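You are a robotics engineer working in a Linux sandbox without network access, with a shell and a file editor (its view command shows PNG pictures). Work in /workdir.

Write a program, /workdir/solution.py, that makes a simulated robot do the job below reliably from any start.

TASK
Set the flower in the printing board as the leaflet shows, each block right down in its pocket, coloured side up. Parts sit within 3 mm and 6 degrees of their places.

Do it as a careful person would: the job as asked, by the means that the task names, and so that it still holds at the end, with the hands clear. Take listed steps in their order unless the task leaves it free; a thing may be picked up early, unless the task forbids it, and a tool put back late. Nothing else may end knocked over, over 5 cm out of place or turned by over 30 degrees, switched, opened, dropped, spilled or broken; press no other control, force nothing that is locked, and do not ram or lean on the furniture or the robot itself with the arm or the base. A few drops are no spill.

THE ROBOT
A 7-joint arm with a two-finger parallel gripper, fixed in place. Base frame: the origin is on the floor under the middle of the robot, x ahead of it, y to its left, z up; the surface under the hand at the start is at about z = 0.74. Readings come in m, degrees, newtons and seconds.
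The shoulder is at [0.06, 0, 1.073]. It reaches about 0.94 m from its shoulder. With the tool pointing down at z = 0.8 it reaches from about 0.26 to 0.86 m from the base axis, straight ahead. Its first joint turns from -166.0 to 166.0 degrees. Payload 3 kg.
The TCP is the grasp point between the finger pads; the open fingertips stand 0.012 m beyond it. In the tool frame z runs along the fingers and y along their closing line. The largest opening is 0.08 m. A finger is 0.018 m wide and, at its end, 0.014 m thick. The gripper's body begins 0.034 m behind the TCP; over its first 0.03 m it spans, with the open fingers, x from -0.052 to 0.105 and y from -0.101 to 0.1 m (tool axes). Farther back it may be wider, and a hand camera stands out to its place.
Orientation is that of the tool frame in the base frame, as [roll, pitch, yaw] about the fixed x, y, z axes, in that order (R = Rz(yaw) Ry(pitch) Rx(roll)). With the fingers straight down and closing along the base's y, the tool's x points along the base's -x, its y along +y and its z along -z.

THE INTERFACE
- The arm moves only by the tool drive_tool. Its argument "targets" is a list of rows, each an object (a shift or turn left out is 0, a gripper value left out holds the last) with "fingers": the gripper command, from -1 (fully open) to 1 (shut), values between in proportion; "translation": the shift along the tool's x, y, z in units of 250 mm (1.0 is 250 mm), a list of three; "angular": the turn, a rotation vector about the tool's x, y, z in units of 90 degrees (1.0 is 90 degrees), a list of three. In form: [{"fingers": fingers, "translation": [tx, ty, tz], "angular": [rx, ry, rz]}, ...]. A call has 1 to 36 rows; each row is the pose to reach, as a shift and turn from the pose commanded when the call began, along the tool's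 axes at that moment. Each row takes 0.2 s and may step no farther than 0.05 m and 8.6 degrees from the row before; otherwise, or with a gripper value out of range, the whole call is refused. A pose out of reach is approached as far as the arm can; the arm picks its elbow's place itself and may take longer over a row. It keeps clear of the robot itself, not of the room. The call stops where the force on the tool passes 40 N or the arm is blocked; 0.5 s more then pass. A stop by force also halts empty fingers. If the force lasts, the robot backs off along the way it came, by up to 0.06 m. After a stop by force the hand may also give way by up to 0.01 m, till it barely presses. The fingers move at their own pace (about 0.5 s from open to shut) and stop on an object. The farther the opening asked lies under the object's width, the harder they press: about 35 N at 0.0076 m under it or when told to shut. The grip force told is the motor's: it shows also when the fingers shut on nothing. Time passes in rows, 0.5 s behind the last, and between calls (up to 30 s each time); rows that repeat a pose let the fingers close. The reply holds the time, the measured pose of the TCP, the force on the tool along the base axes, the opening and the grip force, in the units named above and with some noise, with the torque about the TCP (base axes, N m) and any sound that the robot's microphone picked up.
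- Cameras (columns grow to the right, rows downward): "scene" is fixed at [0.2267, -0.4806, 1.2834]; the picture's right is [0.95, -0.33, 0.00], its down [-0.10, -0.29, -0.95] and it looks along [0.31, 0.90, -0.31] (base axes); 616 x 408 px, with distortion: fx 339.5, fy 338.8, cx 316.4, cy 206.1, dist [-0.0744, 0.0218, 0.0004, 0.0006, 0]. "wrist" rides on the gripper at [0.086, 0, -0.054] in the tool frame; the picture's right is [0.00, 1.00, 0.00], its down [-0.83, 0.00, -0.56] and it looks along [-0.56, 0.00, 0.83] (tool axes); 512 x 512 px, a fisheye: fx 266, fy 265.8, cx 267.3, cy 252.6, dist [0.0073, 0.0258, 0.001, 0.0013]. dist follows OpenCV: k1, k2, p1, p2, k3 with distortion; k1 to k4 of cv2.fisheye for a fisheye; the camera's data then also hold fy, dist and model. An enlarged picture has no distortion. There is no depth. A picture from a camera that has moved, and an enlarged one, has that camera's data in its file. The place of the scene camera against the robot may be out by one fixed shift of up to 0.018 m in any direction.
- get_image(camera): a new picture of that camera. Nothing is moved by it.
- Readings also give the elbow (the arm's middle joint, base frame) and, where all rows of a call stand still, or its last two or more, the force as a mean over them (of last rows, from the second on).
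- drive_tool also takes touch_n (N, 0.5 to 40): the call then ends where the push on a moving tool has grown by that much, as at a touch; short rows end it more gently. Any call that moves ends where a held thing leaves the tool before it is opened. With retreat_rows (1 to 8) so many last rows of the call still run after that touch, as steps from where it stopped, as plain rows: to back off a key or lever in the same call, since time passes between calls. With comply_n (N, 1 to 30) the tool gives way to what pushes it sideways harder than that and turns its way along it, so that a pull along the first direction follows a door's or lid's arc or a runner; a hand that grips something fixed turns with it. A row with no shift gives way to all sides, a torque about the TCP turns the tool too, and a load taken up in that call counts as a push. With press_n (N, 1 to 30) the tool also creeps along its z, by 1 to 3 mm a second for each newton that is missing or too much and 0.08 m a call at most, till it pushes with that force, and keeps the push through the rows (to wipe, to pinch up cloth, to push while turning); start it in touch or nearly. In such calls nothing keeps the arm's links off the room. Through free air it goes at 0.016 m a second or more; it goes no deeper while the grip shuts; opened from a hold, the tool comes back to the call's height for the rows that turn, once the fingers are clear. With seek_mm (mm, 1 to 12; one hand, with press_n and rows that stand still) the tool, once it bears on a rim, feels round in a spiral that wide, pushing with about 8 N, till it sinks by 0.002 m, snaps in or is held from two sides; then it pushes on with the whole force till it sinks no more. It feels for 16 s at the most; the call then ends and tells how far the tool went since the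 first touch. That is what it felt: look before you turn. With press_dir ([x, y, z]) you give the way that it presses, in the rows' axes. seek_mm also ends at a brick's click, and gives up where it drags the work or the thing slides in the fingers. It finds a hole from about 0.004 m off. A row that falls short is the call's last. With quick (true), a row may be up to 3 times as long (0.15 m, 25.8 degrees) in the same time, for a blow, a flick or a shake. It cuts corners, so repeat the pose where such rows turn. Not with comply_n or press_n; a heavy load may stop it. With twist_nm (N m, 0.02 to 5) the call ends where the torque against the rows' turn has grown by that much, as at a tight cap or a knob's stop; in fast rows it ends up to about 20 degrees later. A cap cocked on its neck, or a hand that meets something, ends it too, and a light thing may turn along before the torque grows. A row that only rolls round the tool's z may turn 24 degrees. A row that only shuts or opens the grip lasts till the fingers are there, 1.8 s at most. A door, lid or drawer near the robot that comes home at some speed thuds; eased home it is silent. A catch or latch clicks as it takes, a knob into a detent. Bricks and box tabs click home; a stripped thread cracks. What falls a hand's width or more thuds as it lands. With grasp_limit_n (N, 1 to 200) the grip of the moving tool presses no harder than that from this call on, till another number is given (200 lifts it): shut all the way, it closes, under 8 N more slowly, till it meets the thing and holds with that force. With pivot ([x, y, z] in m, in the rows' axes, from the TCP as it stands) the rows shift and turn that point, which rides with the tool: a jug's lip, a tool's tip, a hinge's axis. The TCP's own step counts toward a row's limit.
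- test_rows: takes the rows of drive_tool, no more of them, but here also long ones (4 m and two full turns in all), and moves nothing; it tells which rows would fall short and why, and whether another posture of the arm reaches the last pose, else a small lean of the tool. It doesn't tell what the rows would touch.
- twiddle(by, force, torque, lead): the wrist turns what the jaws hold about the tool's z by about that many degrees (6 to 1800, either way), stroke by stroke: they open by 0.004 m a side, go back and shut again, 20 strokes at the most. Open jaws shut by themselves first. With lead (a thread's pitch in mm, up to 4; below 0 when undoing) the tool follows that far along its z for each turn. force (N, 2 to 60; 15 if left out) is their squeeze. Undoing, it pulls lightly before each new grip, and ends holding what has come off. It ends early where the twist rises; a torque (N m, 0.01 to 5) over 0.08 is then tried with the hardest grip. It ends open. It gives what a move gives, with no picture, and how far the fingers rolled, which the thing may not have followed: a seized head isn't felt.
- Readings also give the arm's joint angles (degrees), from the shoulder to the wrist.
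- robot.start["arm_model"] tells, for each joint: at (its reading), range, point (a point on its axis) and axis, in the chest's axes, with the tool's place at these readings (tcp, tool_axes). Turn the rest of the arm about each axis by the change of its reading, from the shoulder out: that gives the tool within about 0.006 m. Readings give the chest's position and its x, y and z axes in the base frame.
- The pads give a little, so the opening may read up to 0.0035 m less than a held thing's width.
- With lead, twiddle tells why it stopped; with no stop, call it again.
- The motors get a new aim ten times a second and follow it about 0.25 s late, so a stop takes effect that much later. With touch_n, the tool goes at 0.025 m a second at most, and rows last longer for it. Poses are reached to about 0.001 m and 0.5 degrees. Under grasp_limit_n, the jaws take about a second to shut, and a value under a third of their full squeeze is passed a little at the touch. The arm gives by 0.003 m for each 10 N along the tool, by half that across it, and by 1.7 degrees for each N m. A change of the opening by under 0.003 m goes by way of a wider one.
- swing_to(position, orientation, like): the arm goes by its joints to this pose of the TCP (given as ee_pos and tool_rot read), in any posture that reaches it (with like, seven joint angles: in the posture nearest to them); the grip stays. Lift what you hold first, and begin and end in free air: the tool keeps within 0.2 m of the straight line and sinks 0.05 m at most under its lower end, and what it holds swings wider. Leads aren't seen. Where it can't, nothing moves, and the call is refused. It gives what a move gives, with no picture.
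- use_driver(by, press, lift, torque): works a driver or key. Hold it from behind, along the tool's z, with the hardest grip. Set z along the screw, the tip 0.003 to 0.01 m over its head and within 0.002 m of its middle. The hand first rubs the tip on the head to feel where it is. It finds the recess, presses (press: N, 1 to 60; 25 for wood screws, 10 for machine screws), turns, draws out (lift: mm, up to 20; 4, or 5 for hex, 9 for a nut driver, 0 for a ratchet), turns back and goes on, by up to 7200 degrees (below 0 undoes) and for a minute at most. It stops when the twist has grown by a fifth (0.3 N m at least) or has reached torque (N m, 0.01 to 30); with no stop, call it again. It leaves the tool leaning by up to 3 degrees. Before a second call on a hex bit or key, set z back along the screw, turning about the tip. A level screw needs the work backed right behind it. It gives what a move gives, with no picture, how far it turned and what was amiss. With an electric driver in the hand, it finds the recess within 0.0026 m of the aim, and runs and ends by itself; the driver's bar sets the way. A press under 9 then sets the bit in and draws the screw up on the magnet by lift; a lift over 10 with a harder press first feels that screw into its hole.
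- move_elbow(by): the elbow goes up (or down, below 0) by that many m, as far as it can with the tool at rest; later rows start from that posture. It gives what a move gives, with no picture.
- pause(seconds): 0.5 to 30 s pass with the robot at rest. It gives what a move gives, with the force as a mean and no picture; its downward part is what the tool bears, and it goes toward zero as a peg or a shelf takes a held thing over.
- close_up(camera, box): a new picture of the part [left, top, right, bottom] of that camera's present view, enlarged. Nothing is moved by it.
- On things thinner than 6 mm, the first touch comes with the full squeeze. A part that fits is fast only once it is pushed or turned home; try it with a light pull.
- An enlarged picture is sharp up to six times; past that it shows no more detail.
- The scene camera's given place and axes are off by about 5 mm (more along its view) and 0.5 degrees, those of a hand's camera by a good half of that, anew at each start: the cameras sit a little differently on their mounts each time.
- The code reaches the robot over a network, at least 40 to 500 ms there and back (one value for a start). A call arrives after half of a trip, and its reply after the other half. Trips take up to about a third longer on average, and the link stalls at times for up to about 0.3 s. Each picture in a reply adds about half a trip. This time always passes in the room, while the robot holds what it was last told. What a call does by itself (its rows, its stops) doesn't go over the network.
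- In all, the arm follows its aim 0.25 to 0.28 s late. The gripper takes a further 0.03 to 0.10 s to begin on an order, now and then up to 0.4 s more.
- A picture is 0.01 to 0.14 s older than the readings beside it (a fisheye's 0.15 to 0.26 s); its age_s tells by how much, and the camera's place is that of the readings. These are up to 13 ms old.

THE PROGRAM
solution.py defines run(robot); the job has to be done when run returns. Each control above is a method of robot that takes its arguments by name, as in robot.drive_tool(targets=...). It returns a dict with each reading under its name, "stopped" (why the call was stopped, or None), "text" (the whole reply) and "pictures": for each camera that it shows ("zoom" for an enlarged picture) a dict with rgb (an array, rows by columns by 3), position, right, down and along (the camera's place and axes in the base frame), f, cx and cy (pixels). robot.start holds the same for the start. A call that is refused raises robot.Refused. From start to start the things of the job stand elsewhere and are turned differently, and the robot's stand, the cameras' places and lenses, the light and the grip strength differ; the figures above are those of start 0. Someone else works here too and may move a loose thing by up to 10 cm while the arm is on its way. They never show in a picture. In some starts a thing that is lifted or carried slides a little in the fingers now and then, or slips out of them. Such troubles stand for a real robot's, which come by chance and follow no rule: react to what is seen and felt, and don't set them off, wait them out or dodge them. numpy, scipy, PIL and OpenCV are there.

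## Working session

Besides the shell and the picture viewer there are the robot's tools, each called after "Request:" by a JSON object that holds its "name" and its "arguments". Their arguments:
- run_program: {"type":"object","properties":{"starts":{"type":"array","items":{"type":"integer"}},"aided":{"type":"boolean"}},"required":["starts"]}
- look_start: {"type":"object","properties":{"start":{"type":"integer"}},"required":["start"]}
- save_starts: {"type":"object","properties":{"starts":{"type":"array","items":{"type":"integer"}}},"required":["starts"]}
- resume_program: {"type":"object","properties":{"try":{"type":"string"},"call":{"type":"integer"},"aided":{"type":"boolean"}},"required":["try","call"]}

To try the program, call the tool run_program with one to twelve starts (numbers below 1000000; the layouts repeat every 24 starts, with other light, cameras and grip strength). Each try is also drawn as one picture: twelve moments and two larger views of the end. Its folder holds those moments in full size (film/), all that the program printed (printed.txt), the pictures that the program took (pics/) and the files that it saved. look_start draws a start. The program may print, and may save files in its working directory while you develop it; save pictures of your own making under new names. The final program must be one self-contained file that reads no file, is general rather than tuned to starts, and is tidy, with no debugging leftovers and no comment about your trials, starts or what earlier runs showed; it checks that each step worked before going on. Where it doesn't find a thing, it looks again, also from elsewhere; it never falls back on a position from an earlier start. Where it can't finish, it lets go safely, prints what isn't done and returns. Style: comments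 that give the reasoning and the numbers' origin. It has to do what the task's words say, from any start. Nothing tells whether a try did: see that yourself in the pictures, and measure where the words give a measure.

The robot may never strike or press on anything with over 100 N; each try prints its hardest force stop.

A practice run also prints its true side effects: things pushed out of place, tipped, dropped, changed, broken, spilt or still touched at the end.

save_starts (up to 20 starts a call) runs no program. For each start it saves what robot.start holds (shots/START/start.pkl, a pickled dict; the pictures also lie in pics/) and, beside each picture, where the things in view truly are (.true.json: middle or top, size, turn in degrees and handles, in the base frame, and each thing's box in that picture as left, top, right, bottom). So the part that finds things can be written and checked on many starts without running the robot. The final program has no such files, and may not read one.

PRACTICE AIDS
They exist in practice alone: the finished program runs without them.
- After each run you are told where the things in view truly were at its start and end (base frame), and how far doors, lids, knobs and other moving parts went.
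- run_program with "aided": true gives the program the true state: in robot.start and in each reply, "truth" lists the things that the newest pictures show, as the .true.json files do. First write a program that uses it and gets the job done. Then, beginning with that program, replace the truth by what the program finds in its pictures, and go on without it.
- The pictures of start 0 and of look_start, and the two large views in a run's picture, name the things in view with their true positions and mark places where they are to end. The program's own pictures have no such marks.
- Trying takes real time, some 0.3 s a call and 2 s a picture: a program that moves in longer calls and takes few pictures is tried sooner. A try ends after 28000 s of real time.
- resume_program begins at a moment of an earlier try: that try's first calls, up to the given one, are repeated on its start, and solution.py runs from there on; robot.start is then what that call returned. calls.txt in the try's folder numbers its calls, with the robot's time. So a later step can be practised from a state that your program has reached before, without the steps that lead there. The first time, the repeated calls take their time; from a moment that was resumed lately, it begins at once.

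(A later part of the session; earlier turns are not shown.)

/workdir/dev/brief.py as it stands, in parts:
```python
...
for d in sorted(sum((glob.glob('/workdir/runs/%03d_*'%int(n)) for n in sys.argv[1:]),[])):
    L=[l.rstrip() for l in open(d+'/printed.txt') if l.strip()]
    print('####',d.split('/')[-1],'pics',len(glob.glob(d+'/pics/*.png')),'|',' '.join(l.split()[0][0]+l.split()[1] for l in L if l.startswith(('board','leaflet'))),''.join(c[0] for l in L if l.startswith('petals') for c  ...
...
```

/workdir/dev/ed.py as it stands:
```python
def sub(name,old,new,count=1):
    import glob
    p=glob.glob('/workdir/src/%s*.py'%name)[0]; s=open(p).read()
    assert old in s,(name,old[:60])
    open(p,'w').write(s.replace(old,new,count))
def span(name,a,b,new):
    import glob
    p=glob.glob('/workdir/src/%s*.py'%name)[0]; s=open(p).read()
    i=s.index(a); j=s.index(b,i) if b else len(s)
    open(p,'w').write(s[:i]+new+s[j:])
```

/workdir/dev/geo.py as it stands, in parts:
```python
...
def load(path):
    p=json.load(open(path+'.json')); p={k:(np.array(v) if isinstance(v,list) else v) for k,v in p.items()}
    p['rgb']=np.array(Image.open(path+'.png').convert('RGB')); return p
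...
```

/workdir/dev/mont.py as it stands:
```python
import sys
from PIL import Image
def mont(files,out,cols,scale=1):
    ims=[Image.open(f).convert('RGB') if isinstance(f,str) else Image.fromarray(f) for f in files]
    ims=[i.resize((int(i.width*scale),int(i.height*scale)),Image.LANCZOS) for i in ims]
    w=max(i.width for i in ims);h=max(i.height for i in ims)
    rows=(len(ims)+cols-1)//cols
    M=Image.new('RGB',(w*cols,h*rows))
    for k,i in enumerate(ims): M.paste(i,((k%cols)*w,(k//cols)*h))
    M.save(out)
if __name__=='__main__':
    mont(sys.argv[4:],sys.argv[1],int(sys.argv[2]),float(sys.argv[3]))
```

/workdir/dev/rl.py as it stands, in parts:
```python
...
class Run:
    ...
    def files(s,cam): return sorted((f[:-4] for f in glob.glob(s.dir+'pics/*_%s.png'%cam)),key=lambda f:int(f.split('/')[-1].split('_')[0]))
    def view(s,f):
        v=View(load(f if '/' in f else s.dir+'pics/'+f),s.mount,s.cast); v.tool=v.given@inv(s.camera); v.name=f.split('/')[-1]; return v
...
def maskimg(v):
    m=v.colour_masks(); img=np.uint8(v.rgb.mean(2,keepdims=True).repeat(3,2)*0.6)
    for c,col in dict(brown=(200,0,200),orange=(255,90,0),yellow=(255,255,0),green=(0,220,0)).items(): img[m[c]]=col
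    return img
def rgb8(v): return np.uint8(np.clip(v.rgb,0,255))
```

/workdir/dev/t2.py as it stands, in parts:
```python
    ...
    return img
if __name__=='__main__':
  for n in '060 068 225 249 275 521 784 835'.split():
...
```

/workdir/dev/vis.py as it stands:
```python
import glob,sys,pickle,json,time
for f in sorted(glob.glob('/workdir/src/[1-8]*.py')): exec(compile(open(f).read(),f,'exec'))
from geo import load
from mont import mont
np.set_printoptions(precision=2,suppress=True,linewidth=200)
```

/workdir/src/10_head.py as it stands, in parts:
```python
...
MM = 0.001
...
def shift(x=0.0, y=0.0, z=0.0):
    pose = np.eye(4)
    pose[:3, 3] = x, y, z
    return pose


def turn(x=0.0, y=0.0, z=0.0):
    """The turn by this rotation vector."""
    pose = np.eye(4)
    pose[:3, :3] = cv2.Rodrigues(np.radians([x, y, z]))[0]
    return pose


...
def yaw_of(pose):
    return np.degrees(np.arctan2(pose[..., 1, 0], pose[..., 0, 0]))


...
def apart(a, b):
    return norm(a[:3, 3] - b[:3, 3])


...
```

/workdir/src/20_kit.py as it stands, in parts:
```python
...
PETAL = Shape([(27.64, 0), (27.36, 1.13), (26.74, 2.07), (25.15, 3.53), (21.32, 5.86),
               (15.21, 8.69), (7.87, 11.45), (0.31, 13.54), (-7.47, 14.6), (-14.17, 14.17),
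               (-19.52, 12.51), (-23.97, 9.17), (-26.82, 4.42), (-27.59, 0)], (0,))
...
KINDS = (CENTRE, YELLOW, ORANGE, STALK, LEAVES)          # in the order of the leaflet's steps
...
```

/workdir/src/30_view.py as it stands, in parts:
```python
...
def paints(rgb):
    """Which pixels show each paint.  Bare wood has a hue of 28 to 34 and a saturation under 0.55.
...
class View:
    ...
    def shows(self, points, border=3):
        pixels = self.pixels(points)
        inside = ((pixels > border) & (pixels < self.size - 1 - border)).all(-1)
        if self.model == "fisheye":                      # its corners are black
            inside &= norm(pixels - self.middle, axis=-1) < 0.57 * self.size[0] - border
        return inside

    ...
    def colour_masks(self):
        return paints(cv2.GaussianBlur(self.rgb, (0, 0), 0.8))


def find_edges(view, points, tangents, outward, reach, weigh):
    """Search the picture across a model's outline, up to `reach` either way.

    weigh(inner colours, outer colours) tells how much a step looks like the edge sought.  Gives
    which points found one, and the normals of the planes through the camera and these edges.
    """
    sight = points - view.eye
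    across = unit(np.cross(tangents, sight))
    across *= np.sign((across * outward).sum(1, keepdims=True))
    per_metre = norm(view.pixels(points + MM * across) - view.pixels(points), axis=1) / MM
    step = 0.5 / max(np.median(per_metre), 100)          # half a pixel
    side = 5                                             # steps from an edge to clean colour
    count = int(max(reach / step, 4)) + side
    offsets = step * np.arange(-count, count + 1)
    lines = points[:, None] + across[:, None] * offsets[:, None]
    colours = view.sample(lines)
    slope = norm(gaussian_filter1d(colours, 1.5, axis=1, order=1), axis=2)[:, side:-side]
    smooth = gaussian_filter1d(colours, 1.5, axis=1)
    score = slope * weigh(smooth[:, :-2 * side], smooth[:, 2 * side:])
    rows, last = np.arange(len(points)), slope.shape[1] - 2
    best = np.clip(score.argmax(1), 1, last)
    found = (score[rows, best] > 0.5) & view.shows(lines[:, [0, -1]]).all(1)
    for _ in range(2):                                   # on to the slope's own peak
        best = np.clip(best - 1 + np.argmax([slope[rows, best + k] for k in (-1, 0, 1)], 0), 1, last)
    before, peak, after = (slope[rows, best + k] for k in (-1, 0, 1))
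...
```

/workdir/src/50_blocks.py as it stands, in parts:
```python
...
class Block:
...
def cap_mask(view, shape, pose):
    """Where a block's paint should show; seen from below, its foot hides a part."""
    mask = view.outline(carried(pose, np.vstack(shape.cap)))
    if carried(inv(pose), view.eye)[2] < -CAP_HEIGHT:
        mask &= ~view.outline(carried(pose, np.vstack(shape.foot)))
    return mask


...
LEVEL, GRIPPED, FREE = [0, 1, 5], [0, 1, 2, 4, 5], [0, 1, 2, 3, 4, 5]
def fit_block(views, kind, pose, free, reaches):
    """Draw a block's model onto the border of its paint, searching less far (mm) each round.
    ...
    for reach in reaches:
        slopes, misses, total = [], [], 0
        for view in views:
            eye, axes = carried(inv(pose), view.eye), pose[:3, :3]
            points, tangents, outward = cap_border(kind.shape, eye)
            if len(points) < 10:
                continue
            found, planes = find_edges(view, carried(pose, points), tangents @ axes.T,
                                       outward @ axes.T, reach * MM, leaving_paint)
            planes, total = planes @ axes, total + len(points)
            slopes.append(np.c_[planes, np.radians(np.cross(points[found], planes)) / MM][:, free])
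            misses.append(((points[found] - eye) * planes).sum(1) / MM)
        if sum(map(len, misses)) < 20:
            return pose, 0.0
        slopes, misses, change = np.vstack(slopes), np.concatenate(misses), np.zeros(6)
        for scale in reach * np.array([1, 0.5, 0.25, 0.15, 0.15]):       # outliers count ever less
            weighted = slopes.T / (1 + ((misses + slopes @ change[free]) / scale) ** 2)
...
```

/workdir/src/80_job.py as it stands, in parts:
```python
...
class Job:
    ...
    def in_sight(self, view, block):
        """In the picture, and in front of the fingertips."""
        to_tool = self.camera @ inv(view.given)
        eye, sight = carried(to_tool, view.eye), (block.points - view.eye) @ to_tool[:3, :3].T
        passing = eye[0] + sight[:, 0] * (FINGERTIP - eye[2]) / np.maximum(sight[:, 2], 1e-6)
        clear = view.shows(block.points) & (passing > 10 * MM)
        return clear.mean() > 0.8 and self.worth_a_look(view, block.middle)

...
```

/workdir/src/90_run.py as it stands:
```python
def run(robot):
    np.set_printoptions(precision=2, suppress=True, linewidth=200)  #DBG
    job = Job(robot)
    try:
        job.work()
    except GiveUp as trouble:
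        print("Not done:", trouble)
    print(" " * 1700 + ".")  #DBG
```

Request:
{"name": "run_program", "arguments": {"starts": [4,6,7,8,9,10,11]}}

```text
start 4: the program ran to its end; ended at 185 s after 109 calls; force stops 0; side effects: none; picture: runs/010_start4/film.png
truly, at the start (base frame, m): flower centre block middle [0.411, 0.327, 0.751], turned -131.0 degrees; yellow petal block middle [0.428, 0.545, 0.752], turned -39.0 degrees; orange petal block middle [0.659, 0.294, 0.752], turned -147.0 degrees; yellow petal block middle [0.728, 0.251, 0.752], turned 146.0 degrees; orange petal block middle [0.239, 0.432, 0.752], turned 46.0 degrees; yellow petal block middle [0.812, 0.444, 0.752], turned 69.0 degrees; orange petal block middle [0.548, 0.644, 0.752], turned -3.0 degrees; stalk block middle [0.807, 0.199, 0.751], turned 45.0 degrees; leaf block middle [0.806, 0.308, 0.752], turned 73.0 degrees; leaf block middle [0.327, 0.721, 0.752], turned -118.0 degrees
truly, at the end (base frame, m): flower centre block middle [0.618, 0.478, 0.763], turned -115.0 degrees; yellow petal block middle [0.658, 0.438, 0.764], turned -46.0 degrees; orange petal block middle [0.659, 0.294, 0.752], turned -147.0 degrees; yellow petal block middle [0.565, 0.463, 0.764], turned -165.0 degrees; orange petal block middle [0.239, 0.432, 0.752], turned 46.0 degrees; yellow petal block middle [0.812, 0.444, 0.752], turned 69.0 degrees; orange petal block middle [0.548, 0.644, 0.752], turned -3.0 degrees; stalk block middle [0.807, 0.199, 0.751], turned 45.0 degrees; leaf block middle [0.806, 0.308, 0.752], turned 73.0 degrees; leaf block middle [0.327, 0.721, 0.752], turned -118.0 degrees; flower leaflet middle [0.798, 0.695, 0.873], turned -47.0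 degrees

   gripped 0.0267 0.02785108889651321 [ 1.07  0.22 -0.61]
   held [ 0.57 -0.1   0.85] [ 0.   -0.28 -0.37] 0.95
   down [0.7  0.54 6.61]
   STOP 146.4 stopped in row 2: it sank and bears again, or is held from two sides; the commanded pose is now the measured one [0.5577, 0.4603, 0.774] [35.1, 46.9, 8.4, 95.0, -9.0, 38.6, 31.8]
   sought [ 1.27 -0.65 -0.28]
   sits [ 0.38 -0.51] 0.3 1.0
== yellow petal 150.5
   seen orange petal [547.64 644.93 763.11] 176.2
   seen orange petal [658.75 293.18 763.11] 33.7
   seen yellow petal [811.56 443.24 763.11] -111.6
   seen leaf [805.95 307.49 763.11] 73.4
   seen stalk [806.78 199.33 763.11] 44.8
   seen orange petal [238.4  432.07 763.11] -133.5
   seen leaf [327.15 722.57 763.11] -118.1
Not done: no yellow petal is found where it can be gripped
                                                                                                                                                                                                                                                                                                                                                                                                                                                                                                                                                                                                                                                                                                                                                                                                                                                                                                                                                                                                                                                                                                                                                                                                                                                                                                                                                                                                                                                                                                                                                                                                                                                         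                                                                                                           .

start 6: the program ran to its end; ended at 555 s after 300 calls; force stops 0; side effects: none; picture: runs/010_start6/film.png
truly, at the start (base frame, m): flower centre block middle [0.532, 0.032, 0.751], turned -129.0 degrees; yellow petal block middle [0.743, 0.08, 0.752], turned -173.0 degrees; orange petal block middle [0.541, -0.247, 0.752], turned -13.0 degrees; yellow petal block middle [0.58, -0.314, 0.752], turned 177.0 degrees; orange petal block middle [0.687, 0.167, 0.752], turned 1.0 degrees; yellow petal block middle [0.753, -0.249, 0.752], turned -45.0 degrees; orange petal block middle [0.704, 0.223, 0.752], turned -28.0 degrees; stalk block middle [0.667, -0.488, 0.751], turned -64.0 degrees; leaf block middle [0.766, -0.403, 0.752], turned -178.0 degrees; leaf block middle [0.611, 0.324, 0.752], turned -112.0 degrees
truly, at the end (base frame, m): flower centre block middle [0.725, -0.1, 0.763], turned -130.0 degrees; yellow petal block middle [0.725, -0.155, 0.764], turned -91.0 degrees; orange petal block middle [0.725, -0.046, 0.764], turned 90.0 degrees; yellow petal block middle [0.677, -0.072, 0.764], turned 151.0 degrees; orange petal block middle [0.677, -0.128, 0.764], turned -149.0 degrees; yellow petal block middle [0.772, -0.072, 0.764], turned 30.0 degrees; orange petal block middle [0.772, -0.128, 0.764], turned -31.0 degrees; stalk block middle [0.516, -0.194, 0.747], turned -93.0 degrees; leaf block middle [0.766, -0.403, 0.752], turned -178.0 degrees; leaf block middle [0.611, 0.324, 0.752], turned -112.0 degrees
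50.6 grip [170.   0.  90.] 0.016
   plan stalk 7.79 DETOUR [ 0.55 -0.19  0.77] [ 720.66 -467.6   748.65] 150.6 grip [170.   0.  90.] 0.016
   gripped 0.0221 0.023 [-0.4  -0.4  -0.27]
   inspect green [ 507.56 -192.9   763.42]
   fallen stalk [ 504.54 -193.34  747.73] [ 0.  1. -0.] [np.float64(0.95), np.float64(0.95)]
   seen leaf [ 766.86 -402.63  763.42] -177.9
   seen leaf [611.41 324.18 763.42] -112.3
   seen stalk [ 504.54 -193.34  747.73] -92.5
== stalk 497.5
   inspect green [ 508.71 -180.76  763.42]
   fallen stalk [ 504.63 -193.31  747.31] [ 0.    1.   -0.01] [np.float64(0.96), np.float64(0.96)]
   seen leaf [ 767.78 -403.64  763.42] -178.5
   seen leaf [611.21 323.95 763.42] -112.4
   seen stalk [ 504.63 -193.31  747.31] -92.5
Not done: no stalk is found where it can be gripped
                                                                                                                                                                                                                                                                                                                                                                                                                                                                                                                                                                                                                                                                                                                                                                                                                                                                                                                                                                                                                                                                                                                                                                                                                                                                                                                                                                                                                                                                                                                                                                                                                                                                  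                                                                                                  .

start 7: the program ran to its end; ended at 376 s after 217 calls; force stops 0; side effects: none; picture: runs/010_start7/film.png
truly, at the start (base frame, m): flower centre block middle [0.621, 0.216, 0.751], turned 92.0 degrees; yellow petal block middle [0.715, 0.211, 0.752], turned -45.0 degrees; orange petal block middle [0.647, -0.118, 0.752], turned -17.0 degrees; yellow petal block middle [0.734, -0.189, 0.752], turned -72.0 degrees; orange petal block middle [0.606, 0.287, 0.752], turned 28.0 degrees; yellow petal block middle [0.728, -0.112, 0.752], turned -120.0 degrees; orange petal block middle [0.796, 0.263, 0.752], turned -148.0 degrees; stalk block middle [0.674, -0.411, 0.751], turned 153.0 degrees; leaf block middle [0.872, -0.295, 0.752], turned -12.0 degrees; leaf block middle [0.672, 0.374, 0.752], turned 158.0 degrees
truly, at the end (base frame, m): flower centre block middle [0.725, 0.049, 0.763], turned 90.0 degrees; yellow petal block middle [0.772, 0.077, 0.764], turned 31.0 degrees; orange petal block middle [0.772, 0.023, 0.764], turned -30.0 degrees; yellow petal block middle [0.725, -0.005, 0.764], turned -91.0 degrees; orange petal block middle [0.725, 0.105, 0.764], turned 90.0 degrees; yellow petal block middle [0.678, 0.078, 0.764], turned 149.0 degrees; orange petal block middle [0.677, 0.022, 0.764], turned -150.0 degrees; stalk block middle [0.599, 0.049, 0.764], turned -180.0 degrees; leaf block middle [0.591, 0.103, 0.764], turned 60.0 degrees; leaf block middle [0.591, -0.002, 0.764], turned -60.0 degrees; flower leaflet middle [0.979, 0.131, 0.873], turned -84.0 degrees
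af 6.25 direct [ 871.83 -295.69  762.97] -12.1 grip [  0. -20.   0.] 0.016
   plan leaf 5.37 direct [ 872.81 -295.03  762.97] -12.9 grip [  0. -20.   0.] 0.016
   gripped 0.0288 0.029888053438433933 [-0.8   0.37 -0.18]
   held [-0.8   0.54  0.39] [-0.    0.31  0.45] 0.98
   down [-1.   -0.44  0.64]
   sits [0.49 0.79] 0.2 1.0
   sits [ 0.53 -0.78] 0.0 0.88
   sits [ 0.14 -0.03] 0.8 0.9
   sits [-0.25  0.16] -0.5 0.93
   sits [0.32 0.59] 0.7 0.85
   sits [-0.25 -1.01] -2.3 0.49
   sits [-0.34 -0.68] -0.9 0.93
   sits [-0.09 -0.12] -0.7 0.84
   sits [ 0.41 -0.75] 0.1 0.78
   sits [0.66 0.71] -0.7 0.88
   sits [-0.45 -0.2 ] 0.1 0.94
   inspect orange [674.84  20.11 762.97]
   fallen orange petal [677.43  22.23 775.18] [-0.01 -0.01  1.  ] [np.float64(0.83), np.float64(0.82)]
filled 10 375.4
                                                                                                                                                                                                                                                                                                                                                                                                                                                                                                                                                                                                                                                                                                                                                                                                                                                                                                                                                                                                                                                                                                                                                                                                                                                                                                                                                                                                                                                                                                                                                                                                                                                                  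                                                                                                  .

start 8: the program ran to its end; ended at 469 s after 254 calls; force stops 0; side effects: none; picture: runs/010_start8/film.png
truly, at the start (base frame, m): flower centre block middle [0.214, 0.528, 0.751], turned -52.0 degrees; yellow petal block middle [0.271, 0.65, 0.752], turned 53.0 degrees; orange petal block middle [0.54, 0.364, 0.752], turned -144.0 degrees; yellow petal block middle [0.355, 0.306, 0.752], turned -97.0 degrees; orange petal block middle [0.136, 0.696, 0.752], turned -35.0 degrees; yellow petal block middle [0.656, 0.554, 0.752], turned 64.0 degrees; orange petal block middle [0.296, 0.765, 0.752], turned -73.0 degrees; stalk block middle [0.715, 0.288, 0.751], turned 53.0 degrees; leaf block middle [0.667, 0.413, 0.752], turned 13.0 degrees; leaf block middle [0.065, 0.757, 0.752], turned 63.0 degrees
truly, at the end (base frame, m): flower centre block middle [0.478, 0.618, 0.763], turned -67.0 degrees; yellow petal block middle [0.425, 0.605, 0.764], turned -165.0 degrees; orange petal block middle [0.439, 0.658, 0.764], turned 135.0 degrees; yellow petal block middle [0.517, 0.579, 0.764], turned -46.0 degrees; orange petal block middle [0.531, 0.634, 0.764], turned 14.0 degrees; yellow petal block middle [0.492, 0.672, 0.764], turned 75.0 degrees; orange petal block middle [0.462, 0.566, 0.764], turned -105.0 degrees; stalk block middle [0.388, 0.529, 0.764], turned 45.0 degrees; leaf block middle [0.419, 0.487, 0.764], turned -15.0 degrees; leaf block middle [0.346, 0.56, 0.764], turned 105.0 degrees; flower leaflet middle [0.574, 0.864, 0.873], turned -34.0 degrees
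held [-0.12  0.27  0.09] [0.   0.04 0.99] 0.92
   down [0.37 0.09 6.83]
   STOP 433.7 stopped in row 2: it sank and bears again, or is held from two sides; the commanded pose is now the measured one [0.3494, 0.5478, 0.7747] [41.4, 41.4, 20.7, 109.2, -24.5, 33.6, -26.2]
   sought [-0.43  0.59 -0.22]
   sits [0.16 0.15] 0.1 1.0
   sits [ 0.91 -0.58] -0.0 0.88
   sits [-1.03  0.32] -0.3 0.86
   sits [0.15 1.22] 0.3 0.89
   sits [0.21 0.43] 1.7 0.82
   sits [-0.51 -0.14] -1.5 0.68
   sits [-0.86 -0.75] -1.1 0.93
   sits [-1.37 -0.92] -0.7 0.76
   sits [ 0.05 -0.39] 0.4 0.75
   sits [0.   0.32] -0.7 0.94
   sits [ 0.03 -0.13] 0.3 0.86
   inspect orange [463.32 562.55 763.09]
   fallen orange petal [462.46 565.91 775.98] [-0.01 -0.03  1.  ] [np.float64(0.81), np.float64(0.84)]
filled 10 468.6
                                                                                                                                                                                                                                                                                                                                                                                                                                                                                                                                                                                                                                                                                                                                                                                                                                                                                                                                                                                                                                                                                                                                                                                                                                                                                                                                                                                                                                                                                                                                                                                                                                                                  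                                                                                                  .

start 9: the program ran to its end; ended at 404 s after 212 calls; force stops 0; side effects: none; picture: runs/010_start9/film.png
truly, at the start (base frame, m): flower centre block middle [0.525, 0.036, 0.751], turned 67.0 degrees; yellow petal block middle [0.598, 0.108, 0.752], turned -42.0 degrees; orange petal block middle [0.491, -0.274, 0.752], turned -62.0 degrees; yellow petal block middle [0.562, -0.278, 0.752], turned -174.0 degrees; orange petal block middle [0.765, 0.06, 0.752], turned 171.0 degrees; yellow petal block middle [0.71, -0.245, 0.752], turned 145.0 degrees; orange petal block middle [0.703, 0.138, 0.752], turned 16.0 degrees; stalk block middle [0.58, -0.454, 0.751], turned -10.0 degrees; leaf block middle [0.76, -0.36, 0.752], turned 84.0 degrees; leaf block middle [0.639, 0.267, 0.752], turned 71.0 degrees
truly, at the end (base frame, m): flower centre block middle [0.724, -0.1, 0.763], turned 68.0 degrees; yellow petal block middle [0.773, -0.073, 0.764], turned 30.0 degrees; orange petal block middle [0.678, -0.128, 0.764], turned -150.0 degrees; yellow petal block middle [0.724, -0.155, 0.764], turned -90.0 degrees; orange petal block middle [0.725, -0.045, 0.764], turned 88.0 degrees; yellow petal block middle [0.678, -0.072, 0.764], turned 150.0 degrees; orange petal block middle [0.773, -0.127, 0.764], turned -31.0 degrees; stalk block middle [0.599, -0.099, 0.764], turned 0.0 degrees; leaf block middle [0.59, -0.152, 0.764], turned -60.0 degrees; leaf block middle [0.592, -0.047, 0.764], turned 61.0 degrees; flower leaflet middle [0.958, -0.191, 0.873], turned -96.0 degrees
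 leaf 2.06 direct [ 759.53 -359.71  762.38] 84.0 grip [ 0. 10.  0.] 0.016
   gripped 0.029 0.029888053438433933 [ 1.86 -1.22 -0.62]
   held [-5.4   0.86 -0.76] [-0.01  0.36  1.71] 0.95
   down [ 1.17 -0.23  6.26]
   STOP 393.2 stopped in row 2: it sank and bears again, or is held from two sides; the commanded pose is now the measured one [0.5863, -0.1456, 0.7755] [-22.8, 32.1, 6.0, 121.5, 6.8, 33.3, 37.9]
   sought [-0.23 -0.44 -0.32]
   sits [-0.49 -0.26] -0.4 1.0
   sits [ 0.03 -0.36] -0.0 0.78
   sits [-0.17  0.1 ] -0.4 0.88
   sits [-0.65  0.36] -2.2 0.87
   sits [0.54 0.43] 1.0 0.87
   sits [ 0.11 -0.84] -1.0 0.73
   sits [-0.16  0.34] 0.3 0.96
   sits [-1.06 -0.77] -1.8 0.88
   sits [0.1  0.31] 0.4 0.76
   sits [ 1.08 -0.51] 0.2 0.94
   sits [-0.04 -0.31] -0.3 0.92
filled 10 402.9
                                                                                                                                                                                                                                                                                                                                                                                                                                                                                                                                                                                                                                                                                                                                                                                                                                                                                                                                                                                                                                                                                                                                                                                                                                                                                                                                                                                                                                                                                                                                                                                                                                                                  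                                                                                                  .

start 10: the program ran to its end; ended at 537 s after 291 calls; force stops 0; side effects: none; picture: runs/010_start10/film.png
truly, at the start (base frame, m): flower centre block middle [0.33, -0.255, 0.751], turned -26.0 degrees; yellow petal block middle [0.518, -0.363, 0.752], turned 47.0 degrees; orange petal block middle [0.215, -0.516, 0.752], turned -177.0 degrees; yellow petal block middle [0.183, -0.592, 0.752], turned 13.0 degrees; orange petal block middle [0.435, -0.276, 0.752], turned -14.0 degrees; yellow petal block middle [0.315, -0.664, 0.752], turned 141.0 degrees; orange petal block middle [0.593, -0.433, 0.752], turned 62.0 degrees; stalk block middle [0.19, -0.737, 0.751], turned 131.0 degrees; leaf block middle [0.387, -0.75, 0.752], turned -46.0 degrees; leaf block middle [0.646, -0.183, 0.752], turned -110.0 degrees
truly, at the end (base frame, m): flower centre block middle [0.477, -0.548, 0.763], turned -12.0 degrees; yellow petal block middle [0.463, -0.495, 0.764], turned 105.0 degrees; orange petal block middle [0.424, -0.533, 0.764], turned 166.0 degrees; yellow petal block middle [0.531, -0.562, 0.764], turned -15.0 degrees; orange petal block middle [0.491, -0.601, 0.764], turned -75.0 degrees; yellow petal block middle [0.438, -0.587, 0.764], turned -136.0 degrees; orange petal block middle [0.516, -0.509, 0.764], turned 45.0 degrees; stalk block middle [0.388, -0.459, 0.764], turned 135.0 degrees; leaf block middle [0.42, -0.416, 0.764], turned 15.0 degrees; leaf block middle [0.346, -0.49, 0.764], turned -105.0 degrees; flower leaflet middle [0.686, -0.674, 0.873], turned -142.0 degrees
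66 0.02785108889651321 [-0.19  0.45  0.69]
   seen orange petal [ 221.42 -577.02  762.77] 119.8
== orange petal 506.3
   plan orange petal 0.15 direct [ 221.42 -577.02  762.77] 119.8 grip [180.  -0.   0.] 0.016
   plan orange petal 0.04 direct [ 221.91 -577.15  762.77] 119.9 grip [180.  -0.   0.] 0.016
   gripped 0.0262 0.02785108889651321 [ 0.14 -0.05  0.63]
   held [-0.53 -0.25 -0.33] [-0.    0.57 -0.38] 0.92
   down [-0.04 -0.16  0.36]
   sits [-0.79 -0.  ] -0.3 0.94
   sits [ 0.52 -0.07] 0.0 0.85
   sits [-0.98 -0.23] -2.2 0.88
   sits [0.28 0.46] 0.2 0.89
   sits [-0.16 -0.52] 2.1 0.78
   sits [-1.09 -0.28] -0.1 0.71
   sits [-0.45  0.01] -0.7 0.72
   sits [-0.8  0.1] 0.8 0.75
   sits [-0.14 -0.42] 0.2 0.91
   sits [0.3  0.74] -0.8 0.95
   sits [ 0.75 -0.02] 0.8 0.9
filled 10 536.9
                                                                                                                                                                                                                                                                                                                                                                                                                                                                                                                                                                                                                                                                                                                                                                                                                                                                                                                                                                                                                                                                                                                                                                                                                                                                                                                                                                                                                                                                                                                                                                                                                                                                  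                                                                                                  .

start 11: the program ran to its end; ended at 422 s after 214 calls; force stops 0; side effects: none; picture: runs/010_start11/film.png
truly, at the start (base frame, m): flower centre block middle [0.369, -0.295, 0.751], turned -161.0 degrees; yellow petal block middle [0.662, -0.327, 0.752], turned -90.0 degrees; orange petal block middle [0.248, -0.494, 0.752], turned 138.0 degrees; yellow petal block middle [0.253, -0.601, 0.752], turned -80.0 degrees; orange petal block middle [0.643, -0.252, 0.752], turned 43.0 degrees; yellow petal block middle [0.385, -0.666, 0.752], turned 22.0 degrees; orange petal block middle [0.717, -0.43, 0.752], turned 88.0 degrees; stalk block middle [0.165, -0.663, 0.751], turned 17.0 degrees; leaf block middle [0.368, -0.813, 0.752], turned -19.0 degrees; leaf block middle [0.783, -0.246, 0.752], turned -6.0 degrees
truly, at the end (base frame, m): flower centre block middle [0.513, -0.513, 0.764], turned -145.0 degrees; yellow petal block middle [0.474, -0.551, 0.764], turned -135.0 degrees; orange petal block middle [0.46, -0.499, 0.764], turned 166.0 degrees; yellow petal block middle [0.565, -0.527, 0.764], turned -15.0 degrees; orange petal block middle [0.551, -0.475, 0.764], turned 45.0 degrees; yellow petal block middle [0.498, -0.459, 0.764], turned 105.0 degrees; orange petal block middle [0.527, -0.566, 0.764], turned -75.0 degrees; stalk block middle [0.424, -0.423, 0.764], turned -45.0 degrees; leaf block middle [0.368, -0.813, 0.752], turned -19.0 degrees; leaf block middle [0.454, -0.381, 0.764], turned 15.0 degrees; flower leaflet middle [0.706, -0.697, 0.873], turned -130.0 degrees
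-0.4225, 0.7738] [-56.1, 32.2, 6.1, 123.6, -8.8, 24.9, 2.4]
   sought [ 0.73  0.1  -0.28]
   sits [0.11 0.6 ] 0.1 1.0
== leaf 363.3
   plan leaf 0.97 direct [ 783.16 -246.27  762.8 ] -5.9 grip [ 0. -0.  0.] 0.016
   plan leaf 0.05 direct [ 783.03 -246.13  762.8 ] -5.5 grip [ 0. -0.  0.] 0.016
   gripped 0.0294 0.029888053438433933 [ 0.09 -1.35 -0.9 ]
   held [0.66 0.56 1.83] [-0.    0.14  0.86] 0.92
   down [-0.81 -0.66  7.74]
   STOP 391.1 stopped in row 2: it sank and bears again, or is held from two sides; the commanded pose is now the measured one [0.4405, -0.3847, 0.7732] [-64.5, 32.0, 16.8, 126.5, -21.9, 24.1, -44.2]
   sought [0.19 0.54 0.24]
   sits [-0.11  0.36] 0.4 1.0
== leaf 395.5
   seen leaf [ 368.02 -812.84  762.8 ] -18.7
Not done: no leaf is found where it can be gripped
                                                                                                                                                                                                                                                                                                                                                                                                                                                                                                                                                                                                                                                                                                                                                                                                                                                                                                                                                                                                                                                                                                                                                                                                                                                                                                                                                                                                                                                                                                                                                                                                                                                                  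                                                                                                  .
```

```bash
cd /workdir; python3 dev/brief.py 10
```

```text
#### 010_start10 pics 69 | b0.58 l0.76 l0.68 yoyoyo ['[ 477.33 -548.18  759.0.94']
  held min 0.76 sits min 0.68 seeks 4 steps 12
   inspect brown [ 593.86 -429.68  762.77]
   fallen flower centre [ 602.14 -433.29  763.52] [-0.73  0.6   0.31] [(0.49), (0.33)]
   inspect brown [ 446.59 -275.75  762.77]
   fallen flower centre [ 426.23 -282.2   756.73] [0.91 0.33 0.24] [(0.37), (0.37)]
   inspect brown [ 347.32 -267.52  762.77]
   fallen flower centre [ 329.4  -255.41  762.75] [ 0.01 -0.06  1.  ] [(0.84), (0.85)]
   inspect yellow [ 206.26 -578.39  762.77]
   fallen yellow petal [ 182.31 -590.98  763.12] [-0.02  0.17  0.99] [(0.79), (0.79)]
  == flower centre 147.5
   (held 0.7583333333333333
   held [ 1.18 -0.31  1.82] [-0.    1.36 -0.  ] 0.76
  == orange petal 285.3
   held [ 1.23 -1.44 -0.1 ] [-0.01 -0.84 -5.2 ] 0.93
  == leaf 419.6
   sits [-1.07 -0.3 ] -0.5 0.71
   sits [-0.29 -0.41] -0.7 0.72
   sits [-0.64 -0.63] 1.7 0.68
   inspect orange [ 494.77 -606.78  762.77]
   fallen orange petal [ 492.84 -601.54  775.21] [0.04 0.13 0.99] [(0.77), (0.78)]
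  == orange petal 476.6
   plan orange petal 12.25 DETOUR [ 0.22 -0.58  0.76] [ 492.84 -601.54  775.21] 105.3 grip [180.  -0.  10.] 0.018
   plan orange petal 12.25 DETOUR [ 0.22 -0.58  0.76] [ 492.84 -601.54  775.21] 105.3 grip [180.  -0.  10.] 0.018
  == orange petal 506.3
   sits [-1.09 -0.28] -0.1 0.71
   sits [-0.45  0.01] -0.7 0.72
   sits [-0.8  0.1] 0.8 0.75
filled 10 536.9
                                                                                                                                                                                              
#### 010_start11 pics 51 | b0.86 l0.91 l0.76 yoyoyo ['[ 512.58 -512.56  759.0.99']
  held min 0.77 sits min 0.97 seeks 5 steps 10
   inspect yellow [ 257.32 -595.47  762.8 ]
   fallen yellow petal [ 252.41 -600.57  763.14] [-0.01 -0.03  1.  ] [(0.86), (0.86)]
  == flower centre 94.4
   gripped 0.037 0.03784791552227973 [3.68 0.68 0.6 ]
  == yellow petal 128.3
   (held 0.7666666666666667
   held [-1.78 -0.72  1.26] [ 0.01  1.29 -3.78] 0.77
  == leaf 395.5
Not done: no leaf is found where it can be gripped
                                                                                                                                                                                              
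#### 010_start4 pics 31 | b0.55 l0.88 l0.72 yoyoyo ['[618.34 477.61 760.11]0.96']
  held min 0.88 sits min 0.98 seeks 3 steps 4
  == flower centre 53.3
   gone flower centre [0.41 0.33 0.76]
  == yellow petal 150.5
Not done: no yellow petal is found where it can be gripped
                                                                                                                                                                                              
#### 010_start6 pics 79 | b0.62 l0.78 l0.67 yoyoyo ['[724.95 -99.67 760.42]0.98']
  held min 0.88 sits min 0.98 seeks 5 steps 10
   inspect yellow [ 577.27 -307.48  763.42]
   fallen yellow petal [ 580.05 -314.57  764.37] [0.01 0.12 0.99] [(0.85), (0.86)]
   inspect green [603.   297.18 763.42]
   fallen stalk [613.39 338.84 716.97] [ 0.89  0.21 -0.4 ] [(0.2), 0.0]
   inspect green [ 662.68 -480.52  763.42]
   fallen stalk [ 668.74 -486.34  763.67] [-0.   -0.57  0.82] [(0.93), (0.91)]
  == yellow petal 208.9
   held [ 1.89 -0.92 -0.39] [-0.02  0.92 -5.64] 0.89
  == stalk 337.7
   plan stalk 24.7 DETOUR [ 0.53 -0.38  0.76] [ 668.74 -486.34  763.67] -63.8 grip [ 75. -20.   0.] 0.005
   plan stalk 24.7 DETOUR [ 0.53 -0.38  0.76] [ 668.74 -486.34  763.67] -63.8 grip [ 75. -20.   0.] 0.005
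   gripped 0.0 0.07226932657658508 [-0.39 -0.57  1.33]
   NOT TAKEN [-0.39 -0.57  1.33]
   inspect green [ 713.4  -471.43  763.42]
   fallen stalk [ 724.1  -469.55  747.45] [0.   1.   0.04] [(0.84), (0.95)]
  == stalk 373.5
   inspect green [601.95 295.34 763.42]
   fallen stalk [556.06 255.15 691.26] [ 0.25 -0.17 -0.95] [0.0, 0.0]
   inspect green [ 706.33 -455.38  763.42]
   fallen stalk [ 720.66 -467.6   748.65] [0.   1.   0.03] [(0.65), (0.85)]
   plan stalk 7.79 DETOUR [ 0.55 -0.19  0.77] [ 720.66 -467.6   748.65] 150.6 grip [170.   0.  90.] 0.016
   plan stalk 7.79 DETOUR [ 0.55 -0.19  0.77] [ 720.66 -467.6   748.65] 150.6 grip [170.   0.  90.] 0.016
   inspect green [ 507.56 -192.9   763.42]
   fallen stalk [ 504.54 -193.34  747.73] [ 0.  1. -0.] [(0.95), (0.95)]
  == stalk 497.5
   inspect green [ 508.71 -180.76  763.42]
   fallen stalk [ 504.63 -193.31  747.31] [ 0.    1.   -0.01] [(0.96), (0.96)]
Not done: no stalk is found where it can be gripped
                                                                                                                                                                                              
#### 010_start7 pics 49 | b0.62 l0.89 l0.8 yoyoyo ['[725.22  49.89 759.97]0.97']
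  held min 0.88 sits min 0.49 seeks 6 steps 10
  == yellow petal 75.5
   held [ 0.8  -1.23  1.31] [ 0.01  0.82 -4.55] 0.92
  == leaf 284.4
   pushed [ 0.06 -0.69  0.05] [-0.5, 0.2, 1.7]
  == leaf 316.9
   plan leaf 6.25 direct [ 871.83 -295.69  762.97] -12.1 grip [  0. -20.   0.] 0.016
   plan leaf 5.37 direct [ 872.81 -295.03  762.97] -12.9 grip [  0. -20.   0.] 0.016
   sits [-0.25 -1.01] -2.3 0.49
   inspect orange [674.84  20.11 762.97]
   fallen orange petal [677.43  22.23 775.18] [-0.01 -0.01  1.  ] [(0.83), (0.82)]
filled 10 375.4
                                                                                                                                                                                              
#### 010_start8 pics 58 | b0.71 l0.9 l0.81 yoyoyo ['[477.51 619.2  760.09]0.95']
  held min 0.88 sits min 0.68 seeks 6 steps 12
   inspect orange [532.35 366.67 763.09]
   fallen orange petal [541.05 363.86 763.94] [-0.02  0.08  1.  ] [(0.81), (0.81)]
  == orange petal 213.1
   STOP 230.9 stopped in row 9: the held thing left the tool;  [0.4912, 0.4818, 0.8133] [12.2, 45.9, 38.4, 103.9, -36.7, 42.2, -114.8]
  == leaf 391.6
   STOP 405.2 stopped in row 2: the held thing left the tool;  [0.0617, 0.7448, 0.7999] [78.4, 56.5, 16.0, 73.8, -17.1, 51.7, 35.4]
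  == leaf 408.4
   sits [-0.51 -0.14] -1.5 0.68
   sits [-1.37 -0.92] -0.7 0.76
   sits [ 0.05 -0.39] 0.4 0.75
   inspect orange [463.32 562.55 763.09]
   fallen orange petal [462.46 565.91 775.98] [-0.01 -0.03  1.  ] [(0.81), (0.84)]
filled 10 468.6
                                                                                                                                                                                              
#### 010_start9 pics 46 | b0.59 l0.88 l0.76 yoyoyo ['[724.84 -99.05 759.38]0.98']
  held min 0.56 sits min 0.73 seeks 8 steps 11
  == yellow petal 148.9
   STOP 162.3 stopped in row 3: the held thing left the tool;  [0.5531, -0.277, 0.7981] [-45.4, 30.6, 15.1, 122.6, -16.9, 28.8, -23.2]
  == orange petal 233.4
   sits [-1.72 -0.28] -1.8 0.87
  == orange petal 268.0
   (held 0.5583333333333333
   held [-1.33  0.9   1.23] [-0.01 -1.    1.19] 0.56
  == leaf 361.6
   held [-5.4   0.86 -0.76] [-0.01  0.36  1.71] 0.95
   sits [ 0.11 -0.84] -1.0 0.73
filled 10 402.9
                                                                                                                                                                                              
```

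```bash
cd /workdir/dev; sed -i 's/1700/2600/' ../src/90_run.py; sed -i "s/if l.strip()\]/if len(l.strip())>1]/" brief.py; ls ../shots/4/pics; python3 -c "
import json;d=json.load(open('../shots/4/pics/000_scene.true.json'));print(str(d)[:600])"; python3 - <<'EOF'
from rl import *
out=[];out2=[]
for st,idx in ((6,2),(6,7),(10,3),(10,5)):
    r=Run(10,st); fs=r.files('wrist'); v=r.view(fs[idx+1]); print(v.name,r.cast)
    out.append(rgb8(v)); out2.append(maskimg(v))
mont(out+out2,'/tmp/m.png',4,0.95)
EOF
```

```text
000_scene.json
000_scene.png
000_scene.true.json
000_wrist.json
000_wrist.png
000_wrist.true.json
{'time_s': 0.0, 'things': [{'name': 'flower centre block', 'centre': [0.411, 0.327, 0.751], 'size': [0.038, 0.038, 0.023], 'yaw': -131.0, 'tilt': 0, 'foot_top_z': [0.74, 0.763], 'box': [318, 225, 331, 241]}, {'name': 'yellow petal block', 'centre': [0.428, 0.545, 0.752], 'size': [0.054, 0.028, 0.023], 'yaw': -39.0, 'tilt': 0, 'foot_top_z': [0.74, 0.763], 'box': [265, 282, 278, 306]}, {'name': 'orange petal block', 'centre': [0.659, 0.294, 0.752], 'size': [0.054, 0.028, 0.023], 'yaw': -147.0, 'tilt': 0, 'foot_top_z': [0.74, 0.763], 'box': [255, 181, 273, 192]}, {'name': 'yellow petal block', 'c
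026_wrist [1.04 1.02 0.94]
045_wrist [1.04 1.02 0.94]
031_wrist [1.09 1.02 0.89]
039_wrist [1.09 1.02 0.89]
```

View /tmp/m.png

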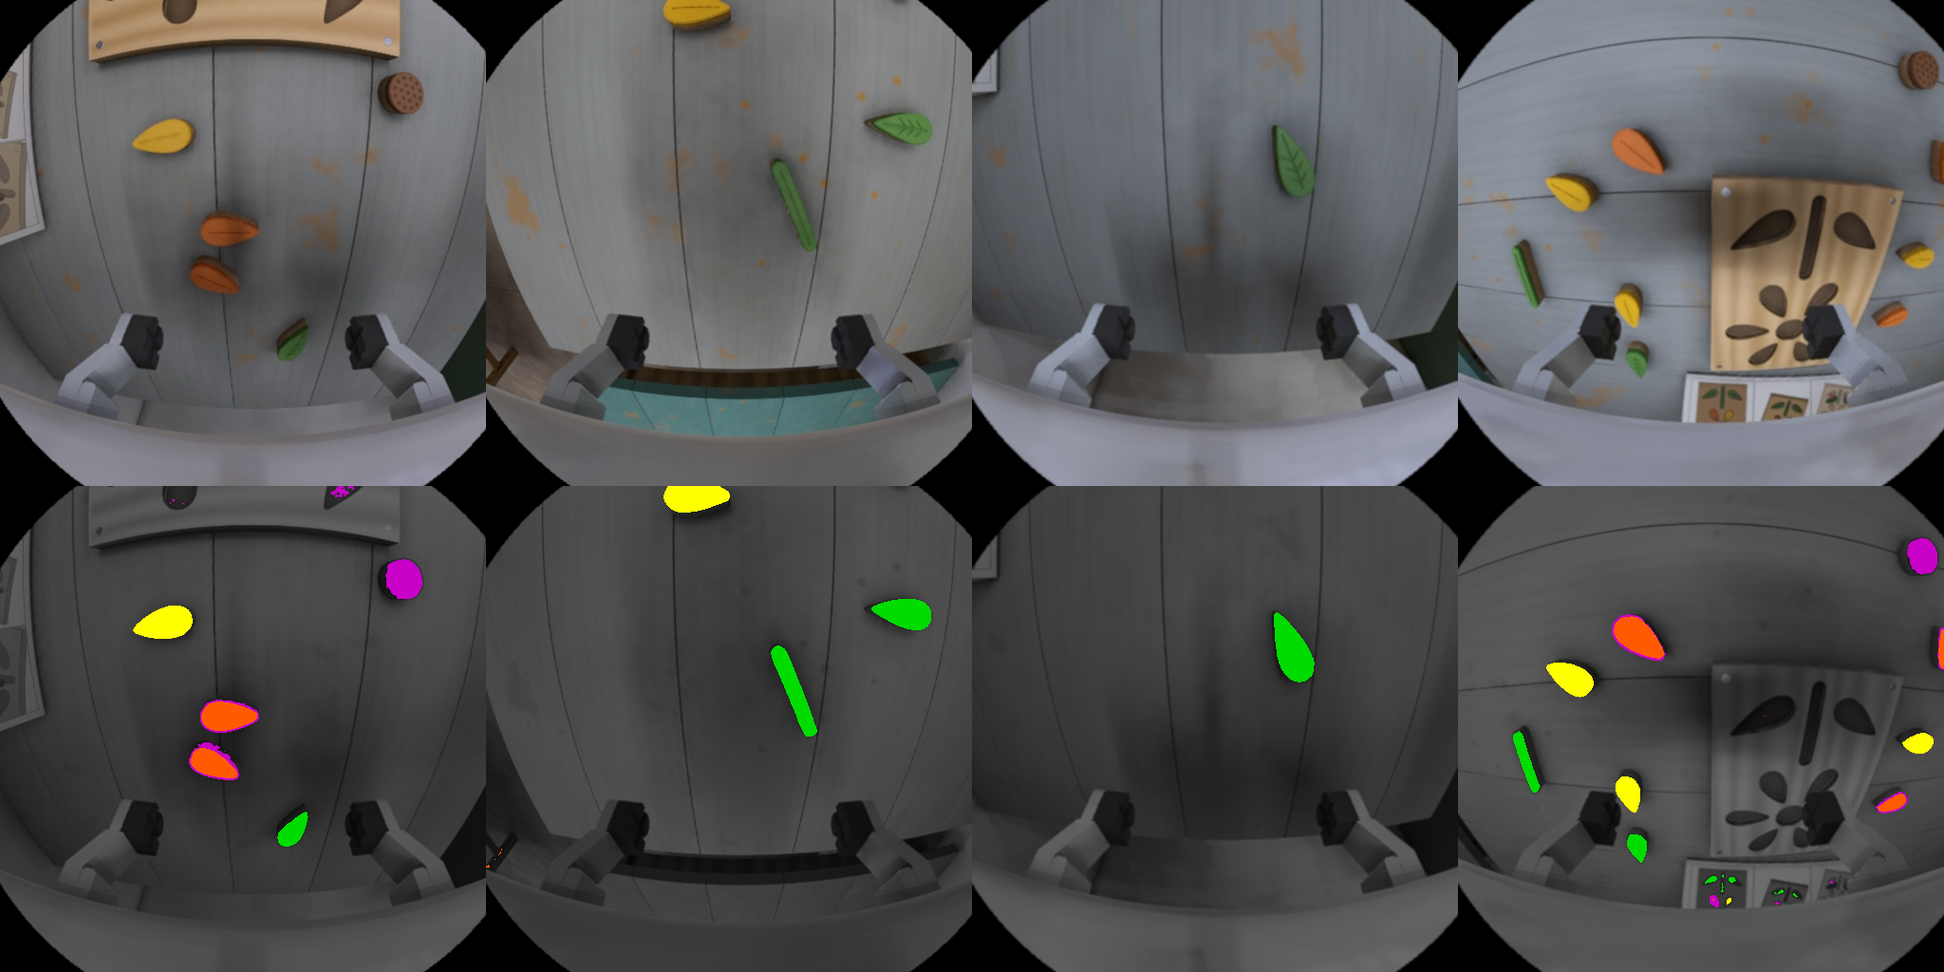

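```bash
cd /workdir/dev; cat >> rl.py <<'EOF'
def truth(st):
    out={}
    for cam in ('scene','wrist'):
        for t in json.load(open('/workdir/shots/%d/pics/000_%s.true.json'%(st,cam)))['things']:
            k=[k for k in KINDS if t['name']==k.name+' block']
            if k: out[tuple(t['centre'])]=Block(k[0],shift(*t['centre'][:2],.763)@turn(z=t['yaw']+(180 if k[0].shape is PETAL else 0)))
    return list(out.values())
def survey_views(r):
    out=[]
    for f in r.files('wrist'):
        v=r.view(f)
        if v.tool[2,3]<0.83: break
        if v.tool[2,3]<0.95: out.append(v)
    return out
ALL=[(8,5)]+[(9,s) for s in range(4)]+[(10,s) for s in (4,6,7,8,9,10,11)]
EOF
python3 - <<'EOF'
from ed import *
sub('30','def find_edges(view, points, tangents, outward, reach, weigh):','def find_edges(view, points, tangents, outward, reach, weigh, measure=np.asarray):')
sub('30','gaussian_filter1d(colours, 1.5, axis=1, order=1)','gaussian_filter1d(measure(colours), 1.5, axis=1, order=1)')
sub('50','reach * MM, leaving_paint)','reach * MM, leaving_paint, MEASURE(kind))')
EOF
cat > t6.py <<'EOF'
from rl import *
import vis
var={'rgb':lambda k:np.asarray,'tint':lambda k:(lambda c:400*(c+4)/(c+4).sum(-1,keepdims=True)),
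 'mask':lambda k:(lambda c:gaussian_filter1d(50.*paints(gaussian_filter1d(c,1.5,axis=1))[k.colour][...,None],1.5,axis=1)),
 'mix':lambda k:(lambda c:np.dstack([c*0.3,400*(c+4)/(c+4).sum(-1,keepdims=True)]))}
class R: start=pickle.load(open('../shots/5/start.pkl','rb'))
if __name__=='__main__':
  cases=[]
  for n,st in ALL:
    r=Run(n,st); j=Job(R); j.board,j.leaflet,j.camera=r.board,r.leaflet,r.camera
    for v in survey_views(r):
        for b in truth(st):
            b.pose[2,3]=r.board[2,3]+.003
            if j.in_sight(v,b) and v.shows(b.points,8).all(): cases.append((st,v,b))
  print(len(cases))
  for name,m in var.items():
    vis.MEASURE=m; rows=[]
    for st,v,b in cases:
        pose,a=fit_block([v],b.kind,b.pose@shift(.001,.001)@turn(z=4),LEVEL,(5,3,2,1.5))
        cap=cap_mask(v,b.kind.shape,pose); near=cv2.dilate(np.uint8(cap),np.ones((9,9)))>0; mk=v.colour_masks()[b.kind.colour]&near
        rows.append((KINDS.index(b.kind),a,apart(pose,b.pose)/MM,abs(yaw_of(inv(b.pose)@pose)),(cap&mk).sum()/(cap|mk).sum(),mk.sum()/cap.sum()))
    rows=np.array(rows)
    for k in range(5):
        q=rows[rows[:,0]==k]; print(name,KINDS[k].name[:6],len(q),'agreed',np.percentile(q[:,1],(0,10,50)),'err',np.percentile(q[:,2],(50,90,100)),'yaw',np.percentile(q[:,3],(50,100)),'iou',np.percentile(q[:,4],(0,10,50)),'area',np.percentile(q[:,5],(10,50,90)))
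EOF
python3 t6.py
```

```text
259
rgb flower 29 agreed [0.67 0.68 0.93] err [0.85 1.26 1.59] yaw [4. 4.] iou [0.48 0.75 0.86] area [0.75 0.86 0.9 ]
rgb yellow 77 agreed [0.41 0.51 0.79] err [1.11 3.12 4.86] yaw [0.58 6.47] iou [0.73 0.82 0.91] area [0.9  0.94 0.96]
rgb orange 95 agreed [0.41 0.63 0.84] err [0.85 2.13 4.99] yaw [0.58 7.97] iou [0.67 0.78 0.85] area [0.81 0.86 0.92]
rgb stalk 19 agreed [0.52 0.56 0.92] err [0.72 1.33 1.81] yaw [0.21 0.76] iou [0.75 0.81 0.87] area [0.81 0.87 0.92]
rgb leaf 39 agreed [0.54 0.68 0.88] err [0.98 1.9  3.76] yaw [0.54 2.72] iou [0.81 0.85 0.9 ] area [0.85 0.92 0.95]
tint flower 29 agreed [0.59 0.78 0.93] err [0.84 1.39 1.77] yaw [4. 4.] iou [0.49 0.75 0.85] area [0.75 0.85 0.9 ]
tint yellow 77 agreed [0.63 0.75 0.98] err [0.76 1.52 2.43] yaw [0.69 2.17] iou [0.86 0.89 0.93] area [0.9  0.93 0.96]
tint orange 95 agreed [0.65 0.93 1.  ] err [0.62 1.35 2.49] yaw [0.53 2.84] iou [0.68 0.81 0.86] area [0.81 0.86 0.92]
tint stalk 19 agreed [0.48 0.61 0.97] err [0.86 2.56 3.68] yaw [0.28 0.96] iou [0.75 0.81 0.86] area [0.81 0.86 0.92]
tint leaf 39 agreed [0.48 0.59 0.96] err [1.05 1.81 4.12] yaw [0.54 4.01] iou [0.81 0.86 0.92] area [0.86 0.92 0.95]
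mask flower 29 agreed [0.23 0.32 0.53] err [1.23 2.16 2.33] yaw [4. 4.] iou [0.48 0.75 0.86] area [0.75 0.86 0.9 ]
mask yellow 77 agreed [0.8  0.92 1.  ] err [0.74 1.22 2.5 ] yaw [0.52 2.73] iou [0.86 0.9  0.93] area [0.9  0.93 0.96]
mask orange 95 agreed [0.38 0.49 0.66] err [0.97 1.88 2.81] yaw [2.03 6.66] iou [0.7  0.82 0.87] area [0.82 0.87 0.92]
mask stalk 19 agreed [0.41 0.6  0.96] err [0.9  1.67 1.95] yaw [0.22 0.88] iou [0.76 0.81 0.87] area [0.81 0.87 0.92]
mask leaf 39 agreed [0.6  0.65 0.97] err [0.77 1.48 2.57] yaw [0.28 2.42] iou [0.82 0.86 0.92] area [0.86 0.92 0.94]
mix flower 29 agreed [0.71 0.84 0.96] err [0.76 1.31 1.72] yaw [4. 4.] iou [0.48 0.75 0.86] area [0.75 0.86 0.9 ]
mix yellow 77 agreed [0.67 0.8  0.99] err [0.77 1.52 2.4 ] yaw [0.62 2.08] iou [0.86 0.89 0.93] area [0.9  0.93 0.96]
mix orange 95 agreed [0.68 0.94 1.  ] err [0.62 1.35 2.49] yaw [0.5 2.7] iou [0.68 0.81 0.86] area [0.81 0.86 0.92]
mix stalk 19 agreed [0.49 0.75 0.98] err [0.85 2.39 3.53] yaw [0.23 0.82] iou [0.75 0.82 0.86] area [0.82 0.86 0.92]
mix leaf 39 agreed [0.53 0.62 0.98] err [1.04 1.8  3.85] yaw [0.44 3.81] iou [0.81 0.86 0.91] area [0.86 0.91 0.95]
```

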